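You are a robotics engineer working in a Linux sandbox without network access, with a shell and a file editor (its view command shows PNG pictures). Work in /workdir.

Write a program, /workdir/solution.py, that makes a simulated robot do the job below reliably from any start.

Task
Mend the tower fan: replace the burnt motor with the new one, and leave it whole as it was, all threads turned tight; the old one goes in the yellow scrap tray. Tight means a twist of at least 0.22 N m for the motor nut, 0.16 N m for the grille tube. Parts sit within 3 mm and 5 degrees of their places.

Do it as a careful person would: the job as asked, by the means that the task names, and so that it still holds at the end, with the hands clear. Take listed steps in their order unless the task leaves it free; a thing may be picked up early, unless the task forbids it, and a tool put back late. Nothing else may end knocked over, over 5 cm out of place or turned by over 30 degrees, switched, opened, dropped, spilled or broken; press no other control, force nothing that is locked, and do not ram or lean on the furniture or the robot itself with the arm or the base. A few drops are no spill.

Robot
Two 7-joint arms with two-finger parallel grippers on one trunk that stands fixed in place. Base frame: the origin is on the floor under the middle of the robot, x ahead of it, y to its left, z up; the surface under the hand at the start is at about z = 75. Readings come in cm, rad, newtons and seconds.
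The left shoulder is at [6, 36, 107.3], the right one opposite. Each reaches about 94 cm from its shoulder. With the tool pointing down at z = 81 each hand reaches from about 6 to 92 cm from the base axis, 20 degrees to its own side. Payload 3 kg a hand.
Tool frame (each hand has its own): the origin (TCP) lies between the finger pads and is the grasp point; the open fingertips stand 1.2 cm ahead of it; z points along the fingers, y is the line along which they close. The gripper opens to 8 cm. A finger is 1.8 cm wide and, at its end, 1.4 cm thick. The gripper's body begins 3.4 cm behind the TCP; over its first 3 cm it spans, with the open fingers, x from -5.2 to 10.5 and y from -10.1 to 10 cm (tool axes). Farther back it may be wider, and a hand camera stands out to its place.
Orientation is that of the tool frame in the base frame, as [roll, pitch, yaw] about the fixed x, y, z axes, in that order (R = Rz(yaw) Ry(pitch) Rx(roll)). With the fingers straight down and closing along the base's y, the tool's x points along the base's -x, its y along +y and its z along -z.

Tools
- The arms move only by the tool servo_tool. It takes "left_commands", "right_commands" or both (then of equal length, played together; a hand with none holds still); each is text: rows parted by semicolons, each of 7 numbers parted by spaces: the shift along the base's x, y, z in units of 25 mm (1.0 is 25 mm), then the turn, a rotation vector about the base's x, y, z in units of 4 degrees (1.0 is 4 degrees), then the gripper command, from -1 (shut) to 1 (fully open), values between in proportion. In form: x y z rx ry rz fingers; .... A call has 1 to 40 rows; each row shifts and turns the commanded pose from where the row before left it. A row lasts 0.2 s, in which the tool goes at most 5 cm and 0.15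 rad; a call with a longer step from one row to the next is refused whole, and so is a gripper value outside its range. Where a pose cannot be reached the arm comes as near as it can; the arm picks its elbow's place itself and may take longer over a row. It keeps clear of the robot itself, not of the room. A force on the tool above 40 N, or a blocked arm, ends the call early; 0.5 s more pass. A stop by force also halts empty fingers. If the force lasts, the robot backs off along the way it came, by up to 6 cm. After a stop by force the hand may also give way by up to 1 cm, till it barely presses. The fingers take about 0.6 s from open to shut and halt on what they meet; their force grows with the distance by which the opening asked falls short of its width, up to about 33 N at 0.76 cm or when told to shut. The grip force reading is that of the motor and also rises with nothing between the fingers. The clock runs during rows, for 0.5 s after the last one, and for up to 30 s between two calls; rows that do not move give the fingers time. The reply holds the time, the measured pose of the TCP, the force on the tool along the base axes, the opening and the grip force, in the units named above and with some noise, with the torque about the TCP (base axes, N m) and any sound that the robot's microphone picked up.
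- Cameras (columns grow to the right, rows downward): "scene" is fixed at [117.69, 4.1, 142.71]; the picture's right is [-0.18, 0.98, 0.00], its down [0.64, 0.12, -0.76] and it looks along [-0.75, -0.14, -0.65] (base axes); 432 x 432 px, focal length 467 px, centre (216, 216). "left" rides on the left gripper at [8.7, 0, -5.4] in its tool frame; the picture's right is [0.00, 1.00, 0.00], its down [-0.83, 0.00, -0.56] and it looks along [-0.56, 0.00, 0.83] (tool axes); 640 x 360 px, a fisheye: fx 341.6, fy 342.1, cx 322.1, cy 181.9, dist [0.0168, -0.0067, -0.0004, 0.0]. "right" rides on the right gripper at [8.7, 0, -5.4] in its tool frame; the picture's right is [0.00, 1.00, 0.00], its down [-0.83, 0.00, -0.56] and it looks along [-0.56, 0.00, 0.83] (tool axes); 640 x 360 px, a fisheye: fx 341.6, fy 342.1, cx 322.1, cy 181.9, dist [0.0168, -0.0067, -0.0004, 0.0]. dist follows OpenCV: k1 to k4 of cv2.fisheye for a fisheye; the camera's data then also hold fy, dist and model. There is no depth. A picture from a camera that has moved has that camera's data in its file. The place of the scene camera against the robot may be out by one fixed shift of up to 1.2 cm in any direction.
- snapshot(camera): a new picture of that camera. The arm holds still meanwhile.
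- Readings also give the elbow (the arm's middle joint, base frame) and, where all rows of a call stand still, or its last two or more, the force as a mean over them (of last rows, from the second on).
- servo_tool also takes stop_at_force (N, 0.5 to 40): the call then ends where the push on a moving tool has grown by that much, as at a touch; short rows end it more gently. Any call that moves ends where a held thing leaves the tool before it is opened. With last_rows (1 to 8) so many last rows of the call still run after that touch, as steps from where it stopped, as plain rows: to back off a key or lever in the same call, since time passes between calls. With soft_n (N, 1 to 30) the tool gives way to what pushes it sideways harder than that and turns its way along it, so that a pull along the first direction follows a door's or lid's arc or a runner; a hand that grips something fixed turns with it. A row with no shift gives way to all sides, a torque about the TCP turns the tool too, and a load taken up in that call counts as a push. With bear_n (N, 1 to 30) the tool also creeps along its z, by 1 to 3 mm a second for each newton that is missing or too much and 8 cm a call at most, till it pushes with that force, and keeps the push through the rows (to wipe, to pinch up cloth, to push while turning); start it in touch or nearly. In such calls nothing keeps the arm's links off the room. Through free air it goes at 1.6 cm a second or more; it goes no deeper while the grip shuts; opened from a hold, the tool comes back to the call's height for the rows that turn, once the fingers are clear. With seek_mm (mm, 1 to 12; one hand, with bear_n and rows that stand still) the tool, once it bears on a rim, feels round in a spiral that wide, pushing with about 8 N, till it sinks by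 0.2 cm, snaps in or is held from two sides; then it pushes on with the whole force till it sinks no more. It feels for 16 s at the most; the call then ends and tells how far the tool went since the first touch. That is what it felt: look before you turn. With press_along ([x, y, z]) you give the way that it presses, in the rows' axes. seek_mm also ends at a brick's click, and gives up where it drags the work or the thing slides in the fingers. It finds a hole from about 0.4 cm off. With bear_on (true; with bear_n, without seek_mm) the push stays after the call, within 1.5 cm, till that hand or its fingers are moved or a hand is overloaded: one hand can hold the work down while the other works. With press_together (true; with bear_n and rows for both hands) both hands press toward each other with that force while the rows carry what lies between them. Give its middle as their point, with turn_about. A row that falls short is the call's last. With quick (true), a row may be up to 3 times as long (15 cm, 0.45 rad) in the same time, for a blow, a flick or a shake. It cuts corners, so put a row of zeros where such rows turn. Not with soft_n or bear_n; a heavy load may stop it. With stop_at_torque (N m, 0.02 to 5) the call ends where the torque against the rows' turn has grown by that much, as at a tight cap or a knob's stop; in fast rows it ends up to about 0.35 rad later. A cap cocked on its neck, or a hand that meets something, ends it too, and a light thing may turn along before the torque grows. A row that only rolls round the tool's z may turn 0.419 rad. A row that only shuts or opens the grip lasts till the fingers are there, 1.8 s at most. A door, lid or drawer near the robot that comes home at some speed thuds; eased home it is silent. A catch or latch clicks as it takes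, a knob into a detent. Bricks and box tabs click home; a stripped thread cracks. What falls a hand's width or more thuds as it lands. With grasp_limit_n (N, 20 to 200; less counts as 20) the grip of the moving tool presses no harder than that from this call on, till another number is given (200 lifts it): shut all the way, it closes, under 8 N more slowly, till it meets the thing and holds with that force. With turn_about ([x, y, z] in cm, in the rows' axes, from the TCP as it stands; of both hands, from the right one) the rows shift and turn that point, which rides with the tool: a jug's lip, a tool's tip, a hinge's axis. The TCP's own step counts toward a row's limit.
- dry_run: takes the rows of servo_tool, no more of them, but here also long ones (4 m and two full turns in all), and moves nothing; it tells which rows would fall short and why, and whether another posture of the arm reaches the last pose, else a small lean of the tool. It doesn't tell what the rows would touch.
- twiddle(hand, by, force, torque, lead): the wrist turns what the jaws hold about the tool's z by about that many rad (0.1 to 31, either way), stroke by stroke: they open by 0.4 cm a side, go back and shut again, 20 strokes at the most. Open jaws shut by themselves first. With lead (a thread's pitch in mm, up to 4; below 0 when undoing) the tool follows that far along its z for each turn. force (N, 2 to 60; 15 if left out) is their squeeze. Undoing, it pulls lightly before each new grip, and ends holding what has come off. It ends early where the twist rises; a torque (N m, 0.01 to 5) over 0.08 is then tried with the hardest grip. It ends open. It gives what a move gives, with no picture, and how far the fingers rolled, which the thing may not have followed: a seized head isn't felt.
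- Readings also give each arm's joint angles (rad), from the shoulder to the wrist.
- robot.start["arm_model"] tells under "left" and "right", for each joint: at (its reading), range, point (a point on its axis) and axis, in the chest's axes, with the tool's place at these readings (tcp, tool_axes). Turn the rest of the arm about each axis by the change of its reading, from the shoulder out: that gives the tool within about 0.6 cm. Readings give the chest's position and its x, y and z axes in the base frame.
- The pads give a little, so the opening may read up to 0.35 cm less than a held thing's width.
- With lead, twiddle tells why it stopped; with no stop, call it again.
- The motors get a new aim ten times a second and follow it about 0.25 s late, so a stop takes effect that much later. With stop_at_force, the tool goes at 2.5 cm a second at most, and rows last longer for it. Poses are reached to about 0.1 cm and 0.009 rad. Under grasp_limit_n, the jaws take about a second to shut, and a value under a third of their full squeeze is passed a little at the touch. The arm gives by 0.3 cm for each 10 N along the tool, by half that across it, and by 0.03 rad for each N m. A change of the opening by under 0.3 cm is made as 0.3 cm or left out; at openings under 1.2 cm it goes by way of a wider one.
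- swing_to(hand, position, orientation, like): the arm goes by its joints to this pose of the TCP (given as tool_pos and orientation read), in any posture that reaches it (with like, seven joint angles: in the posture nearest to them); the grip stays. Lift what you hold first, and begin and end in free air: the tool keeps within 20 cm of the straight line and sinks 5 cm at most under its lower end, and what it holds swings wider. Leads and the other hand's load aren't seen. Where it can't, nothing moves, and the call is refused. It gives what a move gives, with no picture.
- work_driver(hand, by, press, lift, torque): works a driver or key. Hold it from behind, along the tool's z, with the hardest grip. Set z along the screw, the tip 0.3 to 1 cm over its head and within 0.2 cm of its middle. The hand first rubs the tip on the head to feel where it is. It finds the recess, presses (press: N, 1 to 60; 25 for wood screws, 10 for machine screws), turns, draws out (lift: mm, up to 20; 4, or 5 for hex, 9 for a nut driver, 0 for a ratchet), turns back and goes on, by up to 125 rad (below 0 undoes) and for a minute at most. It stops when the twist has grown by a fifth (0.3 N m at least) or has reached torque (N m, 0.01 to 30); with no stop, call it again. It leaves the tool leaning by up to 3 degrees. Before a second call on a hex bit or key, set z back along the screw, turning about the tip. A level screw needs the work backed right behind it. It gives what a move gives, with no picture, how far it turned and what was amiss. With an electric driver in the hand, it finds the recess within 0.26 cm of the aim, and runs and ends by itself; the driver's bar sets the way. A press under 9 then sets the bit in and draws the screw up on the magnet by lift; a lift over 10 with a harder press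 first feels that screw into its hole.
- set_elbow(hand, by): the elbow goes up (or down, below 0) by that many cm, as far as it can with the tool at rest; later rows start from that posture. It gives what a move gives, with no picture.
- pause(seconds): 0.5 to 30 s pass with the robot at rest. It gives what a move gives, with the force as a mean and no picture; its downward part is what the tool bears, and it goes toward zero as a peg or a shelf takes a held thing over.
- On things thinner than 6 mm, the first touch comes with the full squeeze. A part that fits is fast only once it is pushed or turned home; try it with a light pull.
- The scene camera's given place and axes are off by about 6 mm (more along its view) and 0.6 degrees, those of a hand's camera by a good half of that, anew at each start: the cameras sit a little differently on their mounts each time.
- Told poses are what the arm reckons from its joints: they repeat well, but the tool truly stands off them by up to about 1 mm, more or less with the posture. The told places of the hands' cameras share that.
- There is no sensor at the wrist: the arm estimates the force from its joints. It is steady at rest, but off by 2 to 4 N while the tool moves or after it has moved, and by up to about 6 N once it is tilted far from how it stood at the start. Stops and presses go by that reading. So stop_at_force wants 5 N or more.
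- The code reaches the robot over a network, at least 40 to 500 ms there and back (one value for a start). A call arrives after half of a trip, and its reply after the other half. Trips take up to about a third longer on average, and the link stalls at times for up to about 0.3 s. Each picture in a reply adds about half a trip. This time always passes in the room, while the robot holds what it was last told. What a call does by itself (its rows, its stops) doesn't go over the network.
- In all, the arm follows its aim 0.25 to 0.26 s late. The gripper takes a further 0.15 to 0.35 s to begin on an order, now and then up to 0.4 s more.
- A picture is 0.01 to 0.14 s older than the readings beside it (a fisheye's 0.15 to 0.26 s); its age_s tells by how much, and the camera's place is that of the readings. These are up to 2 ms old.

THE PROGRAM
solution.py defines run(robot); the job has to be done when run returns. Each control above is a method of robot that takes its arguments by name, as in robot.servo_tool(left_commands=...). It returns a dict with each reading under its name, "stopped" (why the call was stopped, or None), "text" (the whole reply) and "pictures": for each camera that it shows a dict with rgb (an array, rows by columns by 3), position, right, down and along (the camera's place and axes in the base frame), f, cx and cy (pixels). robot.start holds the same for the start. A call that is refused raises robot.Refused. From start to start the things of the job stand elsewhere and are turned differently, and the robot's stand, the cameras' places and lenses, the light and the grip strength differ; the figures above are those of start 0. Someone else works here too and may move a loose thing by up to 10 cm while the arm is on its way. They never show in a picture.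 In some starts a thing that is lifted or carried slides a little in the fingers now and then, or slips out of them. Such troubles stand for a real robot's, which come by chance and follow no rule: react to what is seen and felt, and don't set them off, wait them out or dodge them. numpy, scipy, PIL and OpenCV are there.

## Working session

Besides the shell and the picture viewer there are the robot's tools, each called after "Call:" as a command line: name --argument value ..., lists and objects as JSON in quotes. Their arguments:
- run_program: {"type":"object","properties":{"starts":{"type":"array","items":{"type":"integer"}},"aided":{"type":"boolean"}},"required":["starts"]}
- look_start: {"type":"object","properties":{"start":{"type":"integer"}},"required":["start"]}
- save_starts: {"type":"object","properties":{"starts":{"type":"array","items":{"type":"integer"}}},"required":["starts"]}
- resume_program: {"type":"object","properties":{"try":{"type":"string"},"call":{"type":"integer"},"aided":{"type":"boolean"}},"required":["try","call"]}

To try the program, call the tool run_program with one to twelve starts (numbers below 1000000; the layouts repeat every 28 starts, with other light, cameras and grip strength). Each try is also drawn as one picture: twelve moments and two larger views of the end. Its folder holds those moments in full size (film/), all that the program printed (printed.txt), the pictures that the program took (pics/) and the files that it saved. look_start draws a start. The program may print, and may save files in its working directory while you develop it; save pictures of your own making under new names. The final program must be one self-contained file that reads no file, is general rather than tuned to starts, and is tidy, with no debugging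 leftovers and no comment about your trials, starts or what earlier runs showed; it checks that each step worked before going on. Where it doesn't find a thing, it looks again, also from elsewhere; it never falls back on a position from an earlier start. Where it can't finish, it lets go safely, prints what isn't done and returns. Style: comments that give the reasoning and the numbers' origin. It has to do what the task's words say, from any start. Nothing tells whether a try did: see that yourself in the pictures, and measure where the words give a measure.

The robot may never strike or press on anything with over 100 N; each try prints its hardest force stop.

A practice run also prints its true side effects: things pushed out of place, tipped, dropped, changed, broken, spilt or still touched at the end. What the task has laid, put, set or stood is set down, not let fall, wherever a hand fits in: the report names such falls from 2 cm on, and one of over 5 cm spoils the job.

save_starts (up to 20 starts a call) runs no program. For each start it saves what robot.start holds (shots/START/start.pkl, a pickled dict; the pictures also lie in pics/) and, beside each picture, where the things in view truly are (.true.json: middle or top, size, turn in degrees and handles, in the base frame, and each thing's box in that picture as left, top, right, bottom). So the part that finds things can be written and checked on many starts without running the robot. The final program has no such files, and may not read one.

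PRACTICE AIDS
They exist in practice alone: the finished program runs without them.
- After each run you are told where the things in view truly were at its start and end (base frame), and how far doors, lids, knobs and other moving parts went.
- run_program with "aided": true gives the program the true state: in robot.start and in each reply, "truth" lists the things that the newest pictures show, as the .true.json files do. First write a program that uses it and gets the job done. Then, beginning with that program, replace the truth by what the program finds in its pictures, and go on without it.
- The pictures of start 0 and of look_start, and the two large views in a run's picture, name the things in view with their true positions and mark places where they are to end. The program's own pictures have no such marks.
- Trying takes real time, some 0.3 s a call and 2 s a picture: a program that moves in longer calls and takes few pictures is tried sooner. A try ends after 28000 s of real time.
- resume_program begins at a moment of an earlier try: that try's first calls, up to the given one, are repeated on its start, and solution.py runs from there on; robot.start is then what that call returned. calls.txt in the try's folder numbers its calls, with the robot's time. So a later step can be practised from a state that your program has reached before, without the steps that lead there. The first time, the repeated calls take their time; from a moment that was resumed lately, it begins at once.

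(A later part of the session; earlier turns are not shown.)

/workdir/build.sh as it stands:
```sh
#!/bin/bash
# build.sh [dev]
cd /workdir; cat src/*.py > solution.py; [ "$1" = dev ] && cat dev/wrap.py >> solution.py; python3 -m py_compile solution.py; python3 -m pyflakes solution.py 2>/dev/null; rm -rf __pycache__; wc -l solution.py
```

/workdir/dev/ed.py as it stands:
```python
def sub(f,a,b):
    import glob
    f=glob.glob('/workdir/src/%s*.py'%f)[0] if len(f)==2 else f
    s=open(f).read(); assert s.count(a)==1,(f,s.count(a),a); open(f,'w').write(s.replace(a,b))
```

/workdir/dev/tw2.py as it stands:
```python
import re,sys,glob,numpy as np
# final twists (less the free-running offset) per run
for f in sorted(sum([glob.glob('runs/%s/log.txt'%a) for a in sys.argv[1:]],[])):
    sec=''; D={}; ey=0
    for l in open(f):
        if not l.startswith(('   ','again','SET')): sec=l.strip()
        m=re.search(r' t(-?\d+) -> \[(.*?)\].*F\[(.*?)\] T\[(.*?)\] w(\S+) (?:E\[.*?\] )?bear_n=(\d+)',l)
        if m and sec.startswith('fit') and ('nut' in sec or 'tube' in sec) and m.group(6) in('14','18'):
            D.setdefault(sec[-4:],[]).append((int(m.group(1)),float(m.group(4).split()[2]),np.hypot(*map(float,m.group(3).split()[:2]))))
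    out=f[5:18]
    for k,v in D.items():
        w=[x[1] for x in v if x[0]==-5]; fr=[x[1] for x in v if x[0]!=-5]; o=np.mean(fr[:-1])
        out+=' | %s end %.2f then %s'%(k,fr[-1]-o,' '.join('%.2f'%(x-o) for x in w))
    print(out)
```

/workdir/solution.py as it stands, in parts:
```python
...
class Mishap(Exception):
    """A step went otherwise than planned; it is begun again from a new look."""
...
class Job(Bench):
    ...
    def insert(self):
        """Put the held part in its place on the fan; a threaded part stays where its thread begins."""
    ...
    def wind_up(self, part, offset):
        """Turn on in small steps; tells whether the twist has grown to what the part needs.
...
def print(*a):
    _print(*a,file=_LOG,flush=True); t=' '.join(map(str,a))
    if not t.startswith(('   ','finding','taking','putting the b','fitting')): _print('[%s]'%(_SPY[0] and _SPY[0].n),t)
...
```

Call:
run_program --starts '[172,173,174,175,176,177,178,179,180,181,182,183]'

```text
start 172: the program ran to its end; ended at 626 s after 343 calls; force stops 0; side effects: none; picture: runs/056_start172/film.png
truly, at the start (base frame, cm): tower fan base middle [73.5, 18.3, 77.0], turned -117.0 degrees; new motor middle [65.1, 27.5, 77.4], turned 106.0 degrees; blower drum middle [73.5, 18.3, 86.5], turned -117.0 degrees; grille tube middle [73.5, 18.3, 84.2], turned -117.0 degrees; top cap middle [73.5, 18.3, 91.5], turned -117.0 degrees; yellow scrap tray top [66.0, -9.6, 75.4], turned -107.0 degrees; yellow scrap tray middle [66.0, -9.6, 76.7], turned -107.0 degrees
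truly, at the end (base frame, cm): tower fan base middle [73.3, 18.5, 77.0], turned -129.0 degrees; blower drum middle [73.2, 18.5, 86.5], turned -125.0 degrees; grille tube middle [73.3, 18.5, 84.2], turned 17.0 degrees; top cap middle [73.3, 18.5, 91.5], turned 17.0 degrees; burnt motor middle [65.7, -10.0, 77.8], turned -139.0 degrees; yellow scrap tray top [66.0, -9.6, 75.4], turned -107.0 degrees
[166] again: the new motor was not where it was expected
[342] The fan is mended.
[343] REAL 1437 s, cpu 25 s, calls 343, pics 66

start 173: the program ran to its end; ended at 713 s after 365 calls; force stops 0; side effects: none; picture: runs/056_start173/film.png
truly, at the start (base frame, cm): tower fan base middle [77.6, 14.5, 77.0], turned -130.0 degrees; new motor middle [68.7, 3.0, 77.4], turned 144.0 degrees; blower drum middle [77.6, 14.5, 86.5], turned -130.0 degrees; grille tube middle [77.6, 14.5, 84.2], turned -130.0 degrees; top cap middle [77.6, 14.5, 91.5], turned -130.0 degrees; yellow scrap tray top [78.2, -18.7, 75.4], turned 116.0 degrees
truly, at the end (base frame, cm): tower fan base middle [78.5, 14.2, 77.0], turned -134.0 degrees; blower drum middle [78.5, 14.2, 86.5], turned -124.0 degrees; grille tube middle [78.5, 14.2, 84.2], turned -12.0 degrees; top cap middle [78.5, 14.2, 91.5], turned -13.0 degrees; burnt motor middle [78.5, -18.5, 77.8], turned -154.0 degrees; yellow scrap tray top [78.2, -18.7, 75.4], turned 116.0 degrees
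[364] The fan is mended.
[365] REAL 1471 s, cpu 20 s, calls 365, pics 73

start 174: the program ran to its end; ended at 709 s after 362 calls; force stops 0; side effects: none; picture: runs/056_start174/film.png
truly, at the start (base frame, cm): tower fan base middle [75.0, 11.3, 77.0], turned -54.0 degrees; new motor middle [61.0, -17.9, 77.4], turned -4.0 degrees; blower drum middle [75.0, 11.3, 86.5], turned -54.0 degrees; grille tube middle [75.0, 11.3, 84.2], turned -54.0 degrees; top cap middle [75.0, 11.3, 91.5], turned -54.0 degrees; yellow scrap tray top [73.8, -11.3, 75.4], turned 49.0 degrees; yellow scrap tray middle [73.8, -11.3, 76.7], turned 49.0 degrees
truly, at the end (base frame, cm): tower fan base middle [76.0, 12.4, 77.0], turned -62.0 degrees; blower drum middle [75.9, 12.4, 86.5], turned -53.0 degrees; grille tube middle [76.0, 12.4, 84.2], turned 37.0 degrees; top cap middle [76.0, 12.4, 91.5], turned 35.0 degrees; burnt motor middle [73.9, -10.9, 76.6], turned -114.0 degrees; yellow scrap tray top [73.8, -11.3, 75.4], turned 49.0 degrees
[156] again: it slipped out of the fingers
[361] The fan is mended.
[362] REAL 1471 s, cpu 26 s, calls 362, pics 70

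start 175: the program ran to its end; ended at 859 s after 420 calls; force stops 0; side effects: none; picture: runs/056_start175/film.png
truly, at the start (base frame, cm): tower fan base middle [76.5, 12.1, 77.0], turned -33.0 degrees; new motor middle [85.0, 1.5, 77.4], turned 45.0 degrees; blower drum middle [76.5, 12.1, 86.5], turned -33.0 degrees; grille tube middle [76.5, 12.1, 84.2], turned -33.0 degrees; top cap middle [76.5, 12.1, 91.5], turned -33.0 degrees; yellow scrap tray top [77.6, -13.0, 75.4], turned -110.0 degrees; yellow scrap tray middle [77.6, -13.0, 76.7], turned -110.0 degrees
truly, at the end (base frame, cm): tower fan base middle [76.2, 12.2, 77.0], turned -46.0 degrees; blower drum middle [76.2, 12.2, 86.5], turned -39.0 degrees; grille tube middle [76.2, 12.2, 84.2], turned 110.0 degrees; top cap middle [76.2, 12.2, 91.5], turned 109.0 degrees; burnt motor middle [77.4, -11.9, 77.8], turned -75.0 degrees; yellow scrap tray top [77.6, -13.0, 75.4], turned -110.0 degrees
[122] again: it slipped out of the fingers
[130] again: the motor nut has been moved
[419] The fan is mended.
[420] REAL 1753 s, cpu 31 s, calls 420, pics 87

start 176: the program ran to its end; ended at 775 s after 372 calls; force stops 0; side effects: none; picture: runs/056_start176/film.png
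truly, at the start (base frame, cm): tower fan base middle [79.2, 10.0, 77.0], turned -129.0 degrees; new motor middle [62.0, -7.7, 77.4], turned -3.0 degrees; blower drum middle [79.2, 10.0, 86.5], turned -129.0 degrees; grille tube middle [79.2, 10.0, 84.2], turned -129.0 degrees; top cap middle [79.2, 10.0, 91.5], turned -129.0 degrees; yellow scrap tray top [82.2, -25.3, 75.4], turned -81.0 degrees; yellow scrap tray middle [82.2, -25.3, 76.7], turned -81.0 degrees
truly, at the end (base frame, cm): tower fan base middle [80.2, 9.8, 77.0], turned -160.0 degrees; blower drum middle [80.2, 9.8, 86.5], turned -141.0 degrees; grille tube middle [80.2, 9.8, 84.2], turned 16.0 degrees; top cap middle [80.2, 9.8, 91.5], turned 16.0 degrees; burnt motor middle [82.2, -24.8, 77.8], turned 138.0 degrees; yellow scrap tray top [82.2, -25.3, 75.4], turned -81.0 degrees
[371] The fan is mended.
[372] REAL 1585 s, cpu 20 s, calls 372, pics 73

start 177: the program ran to its end; ended at 709 s after 383 calls; force stops 0; side effects: none; picture: runs/056_start177/film.png
truly, at the start (base frame, cm): tower fan base middle [79.2, 10.6, 77.0], turned -96.0 degrees; new motor middle [78.3, -5.4, 77.4], turned -17.0 degrees; blower drum middle [79.2, 10.6, 86.5], turned -96.0 degrees; grille tube middle [79.2, 10.6, 84.2], turned -96.0 degrees; top cap middle [79.2, 10.6, 91.5], turned -96.0 degrees; yellow scrap tray top [79.8, -19.7, 75.4], turned -121.0 degrees
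truly, at the end (base frame, cm): tower fan base middle [78.9, 10.9, 77.0], turned -104.0 degrees; blower drum middle [78.9, 10.9, 86.5], turned -102.0 degrees; grille tube middle [78.9, 10.9, 84.2], turned 33.0 degrees; top cap middle [78.9, 10.9, 91.5], turned 32.0 degrees; burnt motor middle [79.7, -19.0, 77.8], turned -157.0 degrees; yellow scrap tray top [79.9, -19.7, 75.4], turned -121.0 degrees
[382] The fan is mended.
[383] REAL 1468 s, cpu 20 s, calls 383, pics 78

start 178: the program ran to its end; ended at 777 s after 388 calls; force stops 0; side effects: none; picture: runs/056_start178/film.png
truly, at the start (base frame, cm): tower fan base middle [66.3, 15.4, 77.0], turned -149.0 degrees; new motor middle [88.3, 5.5, 77.4], turned -74.0 degrees; blower drum middle [66.3, 15.4, 86.5], turned -149.0 degrees; grille tube middle [66.3, 15.4, 84.2], turned -149.0 degrees; top cap middle [66.3, 15.4, 91.5], turned -149.0 degrees; yellow scrap tray top [77.4, -6.9, 75.4], turned -46.0 degrees; yellow scrap tray middle [77.4, -6.9, 76.7], turned -46.0 degrees
truly, at the end (base frame, cm): tower fan base middle [66.1, 15.9, 77.0], turned -160.0 degrees; blower drum middle [66.0, 15.9, 86.5], turned -159.0 degrees; grille tube middle [66.1, 15.9, 84.2], turned -65.0 degrees; top cap middle [66.1, 15.8, 91.5], turned -65.0 degrees; burnt motor middle [76.9, -7.1, 77.8], turned -172.0 degrees; yellow scrap tray top [77.4, -6.9, 75.4], turned -46.0 degrees
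[387] The fan is mended.
[388] REAL 1600 s, cpu 23 s, calls 388, pics 79

start 179: the program ran to its end; ended at 692 s after 342 calls; force stops 0; side effects: none; picture: runs/056_start179/film.png
truly, at the start (base frame, cm): tower fan base middle [72.9, 6.4, 77.0], turned -121.0 degrees; new motor middle [60.0, -0.1, 77.4], turned 125.0 degrees; blower drum middle [72.9, 6.4, 86.5], turned -121.0 degrees; grille tube middle [72.9, 6.4, 84.2], turned -121.0 degrees; top cap middle [72.9, 6.4, 91.5], turned -121.0 degrees; yellow scrap tray top [68.3, -12.5, 75.4], turned -102.0 degrees; yellow scrap tray middle [68.3, -12.5, 76.7], turned -102.0 degrees
truly, at the end (base frame, cm): tower fan base middle [72.6, 5.7, 77.0], turned -139.0 degrees; blower drum middle [72.5, 5.7, 86.5], turned -135.0 degrees; grille tube middle [72.6, 5.7, 84.2], turned -30.0 degrees; top cap middle [72.6, 5.7, 91.5], turned -30.0 degrees; burnt motor middle [68.1, -12.6, 77.8], turned -120.0 degrees; yellow scrap tray top [68.3, -12.5, 75.4], turned -102.0 degrees
[341] The fan is mended.
[342] REAL 1466 s, cpu 18 s, calls 342, pics 64

start 180: the program ran to its end; ended at 707 s after 344 calls; force stops 0; side effects: none; picture: runs/056_start180/film.png
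truly, at the start (base frame, cm): tower fan base middle [74.6, 8.4, 77.0], turned -57.0 degrees; new motor middle [64.9, 13.6, 77.4], turned -34.0 degrees; blower drum middle [74.6, 8.4, 86.5], turned -57.0 degrees; grille tube middle [74.6, 8.4, 84.2], turned -57.0 degrees; top cap middle [74.6, 8.4, 91.5], turned -57.0 degrees; yellow scrap tray top [54.7, -5.3, 75.4], turned -142.0 degrees; yellow scrap tray middle [54.7, -5.3, 76.7], turned -142.0 degrees
truly, at the end (base frame, cm): tower fan base middle [74.3, 7.1, 77.0], turned -84.0 degrees; blower drum middle [74.2, 7.1, 86.5], turned -70.0 degrees; grille tube middle [74.3, 7.1, 84.2], turned 93.0 degrees; top cap middle [74.2, 7.2, 91.5], turned 93.0 degrees; burnt motor middle [55.0, -5.6, 77.8], turned -76.0 degrees; yellow scrap tray top [54.7, -5.3, 75.4], turned -142.0 degrees
[343] The fan is mended.
[344] REAL 1495 s, cpu 18 s, calls 344, pics 65

start 181: the program ran to its end; ended at 640 s after 336 calls; force stops 0; side effects: none; picture: runs/056_start181/film.png
truly, at the start (base frame, cm): tower fan base middle [66.1, 15.8, 77.0], turned -137.0 degrees; new motor middle [76.4, 27.1, 77.4], turned -55.0 degrees; blower drum middle [66.1, 15.8, 86.5], turned -137.0 degrees; grille tube middle [66.1, 15.8, 84.2], turned -137.0 degrees; top cap middle [66.1, 15.8, 91.5], turned -137.0 degrees; yellow scrap tray top [75.4, -4.5, 75.4], turned -129.0 degrees; yellow scrap tray middle [75.4, -4.5, 76.7], turned -129.0 degrees
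truly, at the end (base frame, cm): tower fan base middle [65.6, 16.0, 77.0], turned -152.0 degrees; blower drum middle [65.5, 16.0, 86.5], turned -144.0 degrees; grille tube middle [65.6, 16.0, 84.2], turned -31.0 degrees; top cap middle [65.6, 16.0, 91.5], turned -32.0 degrees; burnt motor middle [74.6, -3.1, 77.8], turned -167.0 degrees; yellow scrap tray top [75.4, -4.5, 75.4], turned -129.0 degrees
[335] The fan is mended.
[336] REAL 1343 s, cpu 18 s, calls 336, pics 64

start 182: the program ran to its end; ended at 703 s after 342 calls; force stops 0; side effects: none; picture: runs/056_start182/film.png
truly, at the start (base frame, cm): tower fan base middle [62.5, -15.6, 77.0], turned 171.0 degrees; new motor middle [52.1, -12.0, 77.4], turned 75.0 degrees; blower drum middle [62.5, -15.6, 86.5], turned 171.0 degrees; grille tube middle [62.5, -15.6, 84.2], turned 171.0 degrees; top cap middle [62.5, -15.6, 91.5], turned 171.0 degrees; yellow scrap tray top [54.8, 3.7, 75.4], turned -102.0 degrees; tower fan leaflet middle [67.0, -36.7, 88.3], turned 169.0 degrees; yellow scrap tray middle [54.8, 3.7, 76.7], turned -102.0 degrees
truly, at the end (base frame, cm): tower fan base middle [62.7, -15.3, 77.0], turned 162.0 degrees; new motor middle [62.7, -15.3, 80.0], turned 59.0 degrees; blower drum middle [62.7, -15.3, 86.5], turned 165.0 degrees; grille tube middle [62.7, -15.3, 84.2], turned -45.0 degrees; top cap middle [62.7, -15.3, 91.5], turned -46.0 degrees; burnt motor middle [54.8, 4.0, 77.8], turned 161.0 degrees; yellow scrap tray top [54.8, 3.7, 75.4], turned -102.0 degrees; tower fan leaflet middle [67.0, -36.7, 88.3], turned 169.0 degrees
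[182] again: the motor sleeve has been moved
[341] The fan is mended.
[342] REAL 1516 s, cpu 19 s, calls 342, pics 65

start 183: the program ran to its end; ended at 636 s after 339 calls; force stops 0; side effects: none; picture: runs/056_start183/film.png
truly, at the start (base frame, cm): tower fan base middle [75.0, -14.1, 77.0], turned -120.0 degrees; new motor middle [59.6, -3.0, 77.4], turned -131.0 degrees; blower drum middle [75.0, -14.1, 86.5], turned -120.0 degrees; grille tube middle [75.0, -14.1, 84.2], turned -120.0 degrees; top cap middle [75.0, -14.1, 91.5], turned -120.0 degrees; yellow scrap tray top [46.5, -12.4, 75.4], turned -163.0 degrees; tower fan leaflet middle [73.2, -40.3, 88.3], turned 178.0 degrees; yellow scrap tray middle [46.5, -12.4, 76.7], turned -163.0 degrees
truly, at the end (base frame, cm): tower fan base middle [75.3, -14.1, 77.0], turned -132.0 degrees; new motor middle [75.3, -14.1, 80.0], turned -143.0 degrees; blower drum middle [75.3, -14.1, 86.5], turned -126.0 degrees; grille tube middle [75.3, -14.1, 84.2], turned 57.0 degrees; top cap middle [75.3, -14.1, 91.5], turned 57.0 degrees; burnt motor middle [47.4, -12.0, 77.8], turned -46.0 degrees; yellow scrap tray top [46.5, -12.4, 75.4], turned -163.0 degrees; yellow scrap tray middle [46.5, -12.4, 76.7], turned -163.0 degrees
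[338] The fan is mended.
[339] REAL 1379 s, cpu 17 s, calls 339, pics 64
```

```bash
cd /workdir; python3 dev/tw2.py '056*'; grep -c . runs/056_start176/printed.txt
```

```text
056_start172/ |  nut end 0.39 then 0.62 0.65 | tube end 0.10 then 0.65 0.66
056_start173/ |  nut end 0.32 then 0.51 0.55 | tube end 0.21 then 0.41 0.64
056_start174/ |  nut end 0.22 then 0.36 0.56 0.29 | tube end 0.05 then 0.17 0.36 0.64
056_start175/ |  nut end 0.40 then 0.37 0.47 | tube end 0.26 then 0.42 0.68
056_start176/ |  nut end 0.30 then 0.32 0.23 0.37 0.52 0.29 | tube end 0.20 then 0.25 0.21 0.55 0.41
056_start177/ |  nut end 0.56 then 0.39 0.37 | tube end 0.25 then 0.50 0.74
056_start178/ |  nut end 0.22 then 0.25 -0.03 0.46 0.46 0.38 | tube end 0.10 then 0.19 0.70 0.46
056_start179/ |  nut end 0.28 then 0.48 0.42 | tube end 0.06 then 0.27 0.43 0.61
056_start180/ |  nut end 0.23 then 0.23 0.46 0.46 0.54 | tube end 0.19 then 0.23 0.45 0.64
056_start181/ |  nut end 0.24 then 0.54 0.43 | tube end 0.38 then 0.59 0.69
056_start182/ |  nut end 0.38 then 0.48 0.49 | tube end 0.21 then 0.66 0.75
056_start183/ |  nut end 0.26 then 0.54 0.41 | tube end 0.27 then 0.70 0.70
2
```

View /workdir/runs/056_start175/film.png

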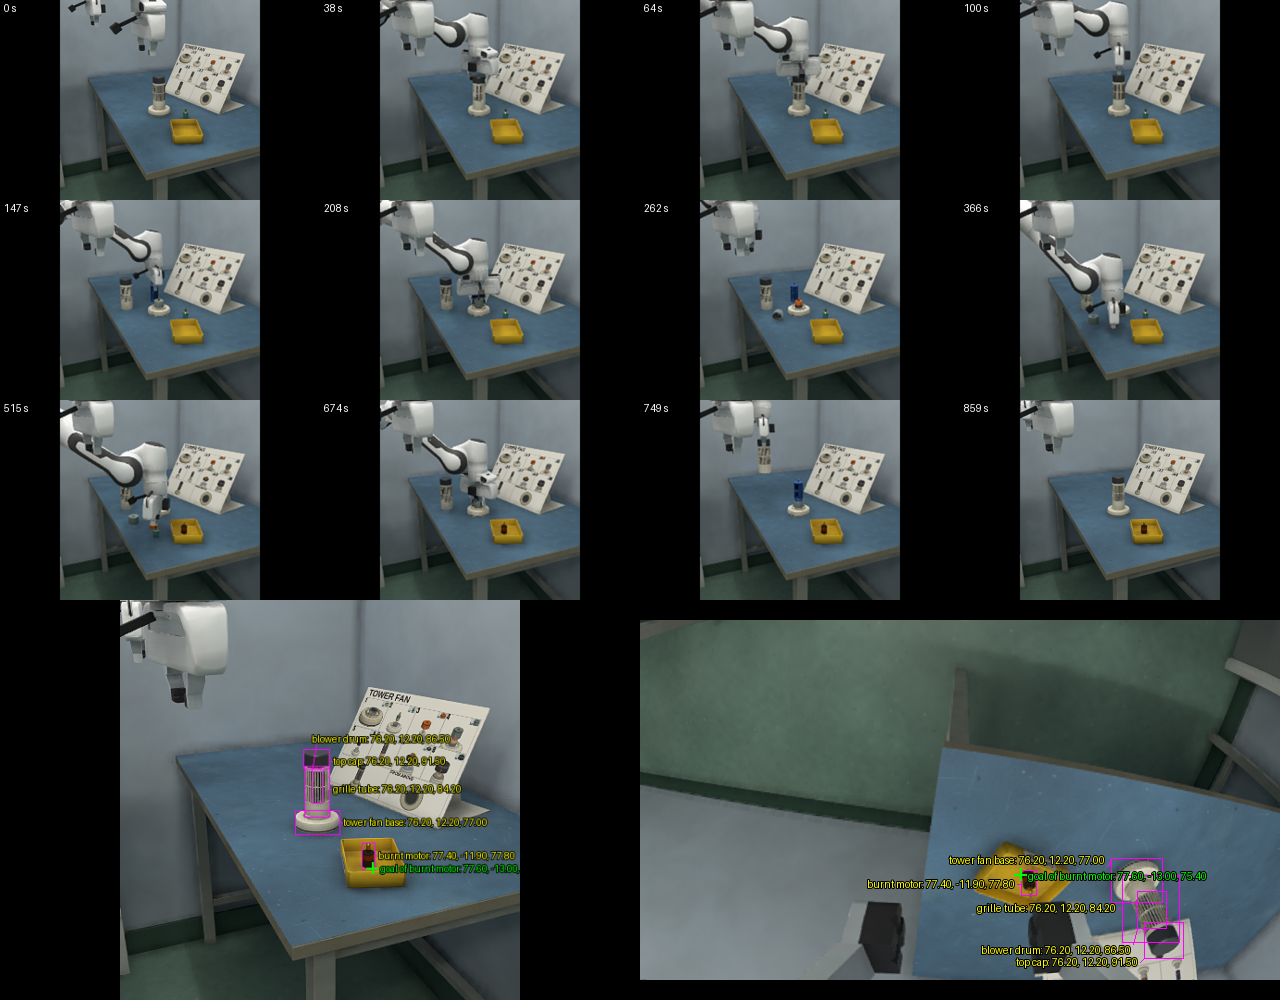

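```bash
cd /workdir; python3 - <<'EOF'
import sys; sys.path.insert(0,'dev')
from ed import sub
sub('60','''    def wind_up(self, part, offset):
        """Turn on in small steps; tells whether the twist has grown to what the part needs.

        Single readings scatter by 0.1 N m, so a mean of three must be ample; at the stroke's end a mean of six
        may be less.  A stop by torque is of no use here: it ends the push, and the wound-up pads then spin the base.
''','''    def wind_up(self, offset):
        """Turn on in small steps, until the twist is ample or the stroke ends; gives the twist reached.

        Single readings scatter by 0.1 N m, so it takes a mean of three, or of six where the twist is less.
        A stop by torque is of no use here: it ends the push, and the wound-up pads then spin the base.
''')
sub('60','''                return True
        return np.mean(twists[-6:]) > part.twist + 0.1
''','''                return np.mean(twists[-3:])
        return np.mean(twists[-6:])
''')
sub('60','''            if self.wind_up(part, np.mean(free_twists)):
                break
''','''            twist = self.wind_up(np.mean(free_twists))
            if twist > part.twist + 0.1:
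                break
''')
sub('60','''            raise Mishap(f"the {part.name} went tight short of its seat")
''','''            raise Mishap(f"the {part.name} went tight short of its seat")
        print(f"the {part.name} is tight, at {twist:.2f} N m")
''')
sub('60','''            # It would drop on the way.  So it is set down again, and the pad slides down and away from it.
''','''            print(f"again: the {part.name} clings to a finger")
            # It would drop on the way.  So it is set down again, and the pad slides down and away from it.
''')
EOF
./build.sh; awk 'length>120' solution.py; grep -n -i -E "start [0-9]|trial|debug|pickle|open\(|truth|aided" solution.py; grep -n "wind_up" solution.py; cp solution.py dev/solution_final_a.py; md5sum solution.py
```

```text
1867 solution.py
1713:    def wind_up(self, offset):
1736:            twist = self.wind_up(np.mean(free_twists))
35eb9c6f4d846190312b02ab45fcbb1c  solution.py
```

Call:
run_program --starts '[184,185,186,187,188,189,190,191,192,193,194,195]'

```text
start 184: the program ran to its end; ended at 767 s after 407 calls; force stops 0; side effects: none; picture: runs/057_start184/film.png
truly, at the start (base frame, cm): tower fan base middle [78.0, -2.5, 77.0], turned -122.0 degrees; new motor middle [77.2, 9.5, 77.4], turned 179.0 degrees; blower drum middle [78.0, -2.5, 86.5], turned -122.0 degrees; grille tube middle [78.0, -2.5, 84.2], turned -122.0 degrees; top cap middle [78.0, -2.5, 91.5], turned -122.0 degrees; yellow scrap tray top [71.9, -23.8, 75.4], turned -72.0 degrees; yellow scrap tray middle [71.9, -23.8, 76.7], turned -72.0 degrees
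truly, at the end (base frame, cm): tower fan base middle [78.0, -2.3, 77.0], turned -129.0 degrees; new motor middle [77.9, -2.3, 80.0], turned 132.0 degrees; blower drum middle [77.9, -2.3, 86.5], turned -127.0 degrees; motor nut middle [78.0, -2.3, 79.6], turned 32.0 degrees; grille tube middle [78.0, -2.3, 84.2], turned 37.0 degrees; top cap middle [78.0, -2.3, 91.5], turned 34.0 degrees; burnt motor middle [72.4, -24.3, 77.8], turned -132.0 degrees; yellow scrap tray top [71.9, -23.8, 75.4], turned -72.0 degrees
finding the fan, the new motor and the tray
bringing the fan within reach
taking off the grille tube
taking off the blower drum
taking off the motor nut
taking off the motor sleeve
putting the burnt motor in the tray
fitting the new motor
fitting the motor sleeve
fitting the motor nut
the motor nut is tight, at 0.39 N m
fitting the blower drum
fitting the grille tube
the grille tube is tight, at 0.45 N m
putting the fan back in its place
The fan is mended.

start 185: the program ran to its end; ended at 756 s after 369 calls; force stops 0; side effects: none; picture: runs/057_start185/film.png
truly, at the start (base frame, cm): tower fan base middle [78.9, 16.0, 77.0], turned -57.0 degrees; new motor middle [69.3, -3.7, 77.4], turned 57.0 degrees; blower drum middle [78.9, 16.0, 86.5], turned -57.0 degrees; grille tube middle [78.9, 16.0, 84.2], turned -57.0 degrees; top cap middle [78.9, 16.0, 91.5], turned -57.0 degrees; yellow scrap tray top [86.6, -7.3, 75.4], turned 88.0 degrees
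truly, at the end (base frame, cm): tower fan base middle [79.7, 14.9, 77.0], turned -74.0 degrees; blower drum middle [79.6, 14.9, 86.5], turned -62.0 degrees; grille tube middle [79.7, 14.9, 84.2], turned 66.0 degrees; top cap middle [79.7, 14.9, 91.5], turned 65.0 degrees; burnt motor middle [84.9, -7.8, 77.8], turned -104.0 degrees; yellow scrap tray top [86.6, -7.3, 75.4], turned 88.0 degrees
finding the fan, the new motor and the tray
taking off the grille tube
taking off the blower drum
taking off the motor nut
taking off the motor sleeve
putting the burnt motor in the tray
fitting the new motor
fitting the motor sleeve
fitting the motor nut
the motor nut is tight, at 0.47 N m
fitting the blower drum
fitting the grille tube
the grille tube is tight, at 0.38 N m
The fan is mended.

start 186: the program ran to its end; ended at 752 s after 356 calls; force stops 0; side effects: none; picture: runs/057_start186/film.png
truly, at the start (base frame, cm): tower fan base middle [73.7, 17.1, 77.0], turned -120.0 degrees; new motor middle [64.3, 3.9, 77.4], turned -88.0 degrees; blower drum middle [73.7, 17.1, 86.5], turned -120.0 degrees; grille tube middle [73.7, 17.1, 84.2], turned -120.0 degrees; top cap middle [73.7, 17.1, 91.5], turned -120.0 degrees; yellow scrap tray top [78.7, -1.4, 75.4], turned -119.0 degrees
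truly, at the end (base frame, cm): tower fan base middle [74.3, 17.6, 77.0], turned -126.0 degrees; blower drum middle [74.3, 17.7, 86.5], turned -118.0 degrees; grille tube middle [74.3, 17.6, 84.2], turned 25.0 degrees; top cap middle [74.3, 17.6, 91.5], turned 24.0 degrees; burnt motor middle [78.5, -1.4, 77.8], turned -123.0 degrees; yellow scrap tray top [78.7, -1.4, 75.4], turned -119.0 degrees
finding the fan, the new motor and the tray
taking off the grille tube
taking off the blower drum
taking off the motor nut
taking off the motor sleeve
putting the burnt motor in the tray
fitting the new motor
fitting the motor sleeve
fitting the motor nut
the motor nut is tight, at 0.45 N m
fitting the blower drum
fitting the grille tube
the grille tube is tight, at 0.40 N m
The fan is mended.

start 187: the program ran to its end; ended at 709 s after 371 calls; force stops 0; side effects: none; picture: runs/057_start187/film.png
truly, at the start (base frame, cm): tower fan base middle [70.1, 6.5, 77.0], turned -76.0 degrees; new motor middle [68.8, -5.5, 77.4], turned 50.0 degrees; blower drum middle [70.1, 6.5, 86.5], turned -76.0 degrees; grille tube middle [70.1, 6.5, 84.2], turned -76.0 degrees; top cap middle [70.1, 6.5, 91.5], turned -76.0 degrees; yellow scrap tray top [75.8, -18.3, 75.4], turned -73.0 degrees; yellow scrap tray middle [75.8, -18.3, 76.7], turned -73.0 degrees
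truly, at the end (base frame, cm): tower fan base middle [71.0, 6.7, 77.0], turned -83.0 degrees; blower drum middle [71.0, 6.8, 86.5], turned -73.0 degrees; grille tube middle [71.0, 6.7, 84.2], turned 54.0 degrees; top cap middle [71.0, 6.7, 91.5], turned 53.0 degrees; burnt motor middle [75.3, -18.3, 77.8], turned -46.0 degrees; yellow scrap tray top [75.8, -18.3, 75.4], turned -73.0 degrees
finding the fan, the new motor and the tray
taking off the grille tube
taking off the blower drum
taking off the motor nut
taking off the motor sleeve
putting the burnt motor in the tray
fitting the new motor
fitting the motor sleeve
fitting the motor nut
the motor nut is tight, at 0.44 N m
fitting the blower drum
fitting the grille tube
the grille tube is tight, at 0.51 N m
The fan is mended.

start 188: the program ran to its end; ended at 642 s after 362 calls; force stops 0; side effects: none; picture: runs/057_start188/film.png
truly, at the start (base frame, cm): tower fan base middle [82.5, 29.3, 77.0], turned -5.0 degrees; new motor middle [75.5, 14.1, 77.4], turned -64.0 degrees; blower drum middle [82.5, 29.3, 86.5], turned -5.0 degrees; grille tube middle [82.5, 29.3, 84.2], turned -5.0 degrees; top cap middle [82.5, 29.3, 91.5], turned -5.0 degrees; yellow scrap tray top [81.6, -4.1, 75.4], turned -101.0 degrees
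truly, at the end (base frame, cm): tower fan base middle [83.4, 29.6, 77.0], turned -11.0 degrees; blower drum middle [83.4, 29.6, 86.5], turned 2.0 degrees; grille tube middle [83.4, 29.6, 84.2], turned 138.0 degrees; top cap middle [83.4, 29.6, 91.5], turned 138.0 degrees; burnt motor middle [80.1, -3.7, 77.8], turned -28.0 degrees; yellow scrap tray top [81.6, -4.1, 75.4], turned -101.0 degrees
finding the fan, the new motor and the tray
taking off the grille tube
taking off the blower drum
taking off the motor nut
again: the motor nut slid in the fingers
taking off the motor sleeve
putting the burnt motor in the tray
fitting the new motor
fitting the motor sleeve
fitting the motor nut
the motor nut is tight, at 0.39 N m
fitting the blower drum
fitting the grille tube
the grille tube is tight, at 0.44 N m
The fan is mended.

start 189: the program ran to its end; ended at 682 s after 369 calls; force stops 0; side effects: none; picture: runs/057_start189/film.png
truly, at the start (base frame, cm): tower fan base middle [75.6, 5.7, 77.0], turned -139.0 degrees; new motor middle [62.8, -11.2, 77.4], turned 63.0 degrees; blower drum middle [75.6, 5.7, 86.5], turned -139.0 degrees; grille tube middle [75.6, 5.7, 84.2], turned -139.0 degrees; top cap middle [75.6, 5.7, 91.5], turned -139.0 degrees; yellow scrap tray top [74.4, -15.1, 75.4], turned -88.0 degrees; yellow scrap tray middle [74.4, -15.1, 76.7], turned -88.0 degrees
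truly, at the end (base frame, cm): tower fan base middle [75.8, 6.7, 77.0], turned -148.0 degrees; blower drum middle [75.8, 6.7, 86.5], turned -143.0 degrees; grille tube middle [75.8, 6.7, 84.2], turned 14.0 degrees; top cap middle [75.8, 6.7, 91.5], turned 12.0 degrees; burnt motor middle [74.7, -15.3, 77.8], turned 132.0 degrees; yellow scrap tray top [74.4, -15.1, 75.4], turned -88.0 degrees
finding the fan, the new motor and the tray
taking off the grille tube
taking off the blower drum
taking off the motor nut
taking off the motor sleeve
putting the burnt motor in the tray
fitting the new motor
fitting the motor sleeve
fitting the motor nut
the motor nut is tight, at 0.49 N m
fitting the blower drum
fitting the grille tube
the grille tube is tight, at 0.42 N m
The fan is mended.

start 190: the program ran to its end; ended at 721 s after 339 calls; force stops 0; side effects: none; picture: runs/057_start190/film.png
truly, at the start (base frame, cm): tower fan base middle [77.8, -13.0, 77.0], turned -123.0 degrees; new motor middle [46.0, 6.7, 77.4], turned -112.0 degrees; blower drum middle [77.8, -13.0, 86.5], turned -123.0 degrees; grille tube middle [77.8, -13.0, 84.2], turned -123.0 degrees; top cap middle [77.8, -13.0, 91.5], turned -123.0 degrees; yellow scrap tray top [60.2, 2.2, 75.4], turned -117.0 degrees; tower fan leaflet middle [72.9, -41.2, 88.3], turned 178.0 degrees; yellow scrap tray middle [60.2, 2.2, 76.7], turned -117.0 degrees
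truly, at the end (base frame, cm): tower fan base middle [78.1, -13.1, 77.0], turned -137.0 degrees; new motor middle [78.2, -13.1, 80.0], turned -157.0 degrees; blower drum middle [78.1, -13.2, 86.5], turned -130.0 degrees; grille tube middle [78.1, -13.1, 84.2], turned 32.0 degrees; top cap middle [78.1, -13.1, 91.5], turned 33.0 degrees; burnt motor middle [60.4, 2.5, 77.8], turned -149.0 degrees; yellow scrap tray top [60.2, 2.2, 75.4], turned -117.0 degrees
finding the fan, the new motor and the tray
taking off the grille tube
taking off the blower drum
taking off the motor nut
taking off the motor sleeve
putting the burnt motor in the tray
fitting the new motor
fitting the motor sleeve
fitting the motor nut
the motor nut is tight, at 0.53 N m
fitting the blower drum
fitting the grille tube
the grille tube is tight, at 0.51 N m
The fan is mended.

start 191: the program ran to its end; ended at 742 s after 387 calls; force stops 0; side effects: none; picture: runs/057_start191/film.png
truly, at the start (base frame, cm): tower fan base middle [76.4, 15.3, 77.0], turned -30.0 degrees; new motor middle [88.9, 8.4, 77.4], turned -36.0 degrees; blower drum middle [76.4, 15.3, 86.5], turned -30.0 degrees; grille tube middle [76.4, 15.3, 84.2], turned -30.0 degrees; top cap middle [76.4, 15.3, 91.5], turned -30.0 degrees; yellow scrap tray top [82.8, -8.6, 75.4], turned -82.0 degrees
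truly, at the end (base frame, cm): tower fan base middle [76.4, 15.5, 77.0], turned -43.0 degrees; blower drum middle [76.4, 15.5, 86.5], turned -38.0 degrees; grille tube middle [76.4, 15.5, 84.2], turned 101.0 degrees; top cap middle [76.3, 15.5, 91.5], turned 91.0 degrees; burnt motor middle [82.4, -8.1, 77.8], turned -52.0 degrees; yellow scrap tray top [82.8, -8.6, 75.4], turned -82.0 degrees
finding the fan, the new motor and the tray
taking off the grille tube
taking off the blower drum
taking off the motor nut
taking off the motor sleeve
putting the burnt motor in the tray
fitting the new motor
fitting the motor sleeve
fitting the motor nut
the motor nut is tight, at 0.45 N m
fitting the blower drum
fitting the grille tube
the grille tube is tight, at 0.38 N m
The fan is mended.

start 192: the program ran to its end; ended at 768 s after 368 calls; force stops 0; side effects: none; picture: runs/057_start192/film.png
truly, at the start (base frame, cm): tower fan base middle [78.9, 27.6, 77.0], turned -159.0 degrees; new motor middle [65.8, 7.2, 77.4], turned 14.0 degrees; blower drum middle [78.8, 27.6, 86.5], turned -159.0 degrees; grille tube middle [78.9, 27.6, 84.2], turned -159.0 degrees; top cap middle [78.9, 27.6, 91.5], turned -159.0 degrees; yellow scrap tray top [75.7, -9.1, 75.4], turned -111.0 degrees
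truly, at the end (base frame, cm): tower fan base middle [79.8, 28.2, 77.0], turned -161.0 degrees; blower drum middle [79.8, 28.2, 86.5], turned -154.0 degrees; grille tube middle [79.8, 28.2, 84.2], turned 3.0 degrees; top cap middle [79.8, 28.2, 91.5], turned 2.0 degrees; burnt motor middle [74.2, -8.4, 77.8], turned -158.0 degrees; yellow scrap tray top [75.7, -9.1, 75.4], turned -111.0 degrees
finding the fan, the new motor and the tray
taking off the grille tube
taking off the blower drum
taking off the motor nut
taking off the motor sleeve
putting the burnt motor in the tray
fitting the new motor
again: the new motor has been moved
fitting the motor sleeve
again: the motor sleeve has been moved
fitting the motor nut
the motor nut is tight, at 0.40 N m
fitting the blower drum
fitting the grille tube
the grille tube is tight, at 0.47 N m
The fan is mended.

start 193: the program ran to its end; ended at 669 s after 344 calls; force stops 0; side effects: none; picture: runs/057_start193/film.png
truly, at the start (base frame, cm): tower fan base middle [70.6, 11.0, 77.0], turned -162.0 degrees; new motor middle [55.8, 8.1, 77.4], turned 84.0 degrees; blower drum middle [70.6, 11.0, 86.5], turned -162.0 degrees; grille tube middle [70.6, 11.0, 84.2], turned -162.0 degrees; top cap middle [70.6, 11.0, 91.5], turned -162.0 degrees; yellow scrap tray top [60.8, -11.0, 75.4], turned -144.0 degrees; yellow scrap tray middle [60.8, -11.0, 76.7], turned -144.0 degrees; tower fan leaflet middle [96.8, -11.1, 88.3], turned -146.0 degrees
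truly, at the end (base frame, cm): tower fan base middle [70.6, 10.6, 77.0], turned -176.0 degrees; blower drum middle [70.5, 10.6, 86.5], turned -171.0 degrees; grille tube middle [70.6, 10.6, 84.2], turned -31.0 degrees; top cap middle [70.6, 10.6, 91.5], turned -37.0 degrees; burnt motor middle [61.0, -10.6, 77.8], turned 178.0 degrees; yellow scrap tray top [60.8, -11.0, 75.4], turned -144.0 degrees
finding the fan, the new motor and the tray
taking off the grille tube
taking off the blower drum
taking off the motor nut
taking off the motor sleeve
putting the burnt motor in the tray
fitting the new motor
fitting the motor sleeve
fitting the motor nut
the motor nut is tight, at 0.49 N m
fitting the blower drum
fitting the grille tube
the grille tube is tight, at 0.46 N m
The fan is mended.

start 194: the program ran to its end; ended at 751 s after 381 calls; force stops 0; side effects: none; picture: runs/057_start194/film.png
truly, at the start (base frame, cm): tower fan base middle [73.2, 24.9, 77.0], turned -33.0 degrees; new motor middle [84.0, 16.2, 77.4], turned 167.0 degrees; blower drum middle [73.2, 24.9, 86.5], turned -33.0 degrees; grille tube middle [73.2, 24.9, 84.2], turned -33.0 degrees; top cap middle [73.2, 24.9, 91.5], turned -33.0 degrees; yellow scrap tray top [76.8, -1.5, 75.4], turned -114.0 degrees; yellow scrap tray middle [76.8, -1.5, 76.7], turned -114.0 degrees
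truly, at the end (base frame, cm): tower fan base middle [73.0, 25.4, 77.0], turned -50.0 degrees; blower drum middle [73.0, 25.4, 86.5], turned -39.0 degrees; grille tube middle [73.0, 25.4, 84.2], turned 100.0 degrees; top cap middle [73.0, 25.4, 91.5], turned 98.0 degrees; burnt motor middle [75.5, -0.7, 77.8], turned -50.0 degrees; yellow scrap tray top [76.8, -1.5, 75.4], turned -114.0 degrees
finding the fan, the new motor and the tray
taking off the grille tube
taking off the blower drum
taking off the motor nut
taking off the motor sleeve
putting the burnt motor in the tray
fitting the new motor
again: the new motor was not where it was expected
fitting the motor sleeve
again: the motor sleeve was not where it was expected
fitting the motor nut
the motor nut is tight, at 0.41 N m
fitting the blower drum
fitting the grille tube
the grille tube is tight, at 0.46 N m
The fan is mended.

start 195: the program ran to its end; ended at 759 s after 407 calls; force stops 0; side effects: none; picture: runs/057_start195/film.png
truly, at the start (base frame, cm): tower fan base middle [73.2, 9.6, 77.0], turned -147.0 degrees; new motor middle [63.5, 23.6, 77.4], turned 55.0 degrees; blower drum middle [73.2, 9.6, 86.5], turned -147.0 degrees; grille tube middle [73.2, 9.6, 84.2], turned -147.0 degrees; top cap middle [73.2, 9.6, 91.5], turned -147.0 degrees; yellow scrap tray top [54.9, -4.7, 75.4], turned -151.0 degrees; yellow scrap tray middle [54.9, -4.7, 76.7], turned -151.0 degrees
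truly, at the end (base frame, cm): tower fan base middle [73.7, 8.7, 77.0], turned -165.0 degrees; blower drum middle [73.7, 8.7, 86.5], turned -157.0 degrees; grille tube middle [73.7, 8.7, 84.2], turned 17.0 degrees; top cap middle [73.7, 8.7, 91.5], turned 16.0 degrees; burnt motor middle [55.7, -4.6, 77.8], turned -157.0 degrees; yellow scrap tray top [54.9, -4.7, 75.4], turned -151.0 degrees
finding the fan, the new motor and the tray
taking off the grille tube
taking off the blower drum
taking off the motor nut
taking off the motor sleeve
putting the burnt motor in the tray
fitting the new motor
fitting the motor sleeve
fitting the motor nut
again: it slipped out of the fingers
again: the motor nut has been moved
the motor nut is tight, at 0.40 N m
fitting the blower drum
fitting the grille tube
again: the grille tube slid in the fingers
the grille tube is tight, at 0.45 N m
The fan is mended.
```

```bash
cd /workdir; ls runs/057_start195/film | head -30; cat > dev/ends.py <<'EOF'
import sys,glob,cv2,numpy as np
ims=[]
for r in sorted(glob.glob('runs/'+sys.argv[1])):
    im=cv2.imread(r+'/film.png')[600:1000,120:520].copy()
    fs=sorted(glob.glob(r+'/film/*scene*.png')) or sorted(glob.glob(r+'/film/*.png'))
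    im=cv2.imread(fs[-1]); im=cv2.resize(im,(400,400))
    cv2.putText(im,r[-3:],(5,390),0,0.8,(0,255,255),2); ims.append(im)
while len(ims)%4: ims.append(ims[0]*0)
cv2.imwrite('v/a.png',np.vstack([np.hstack(ims[i:i+4]) for i in range(0,len(ims),4)]))
EOF
python3 dev/ends.py '057*'
```

```text
00_0s.png
01_38s.png
02_64s.png
03_99s.png
04_132s.png
05_187s.png
06_232s.png
07_323s.png
08_399s.png
09_554s.png
10_651s.png
11_759s.png
```

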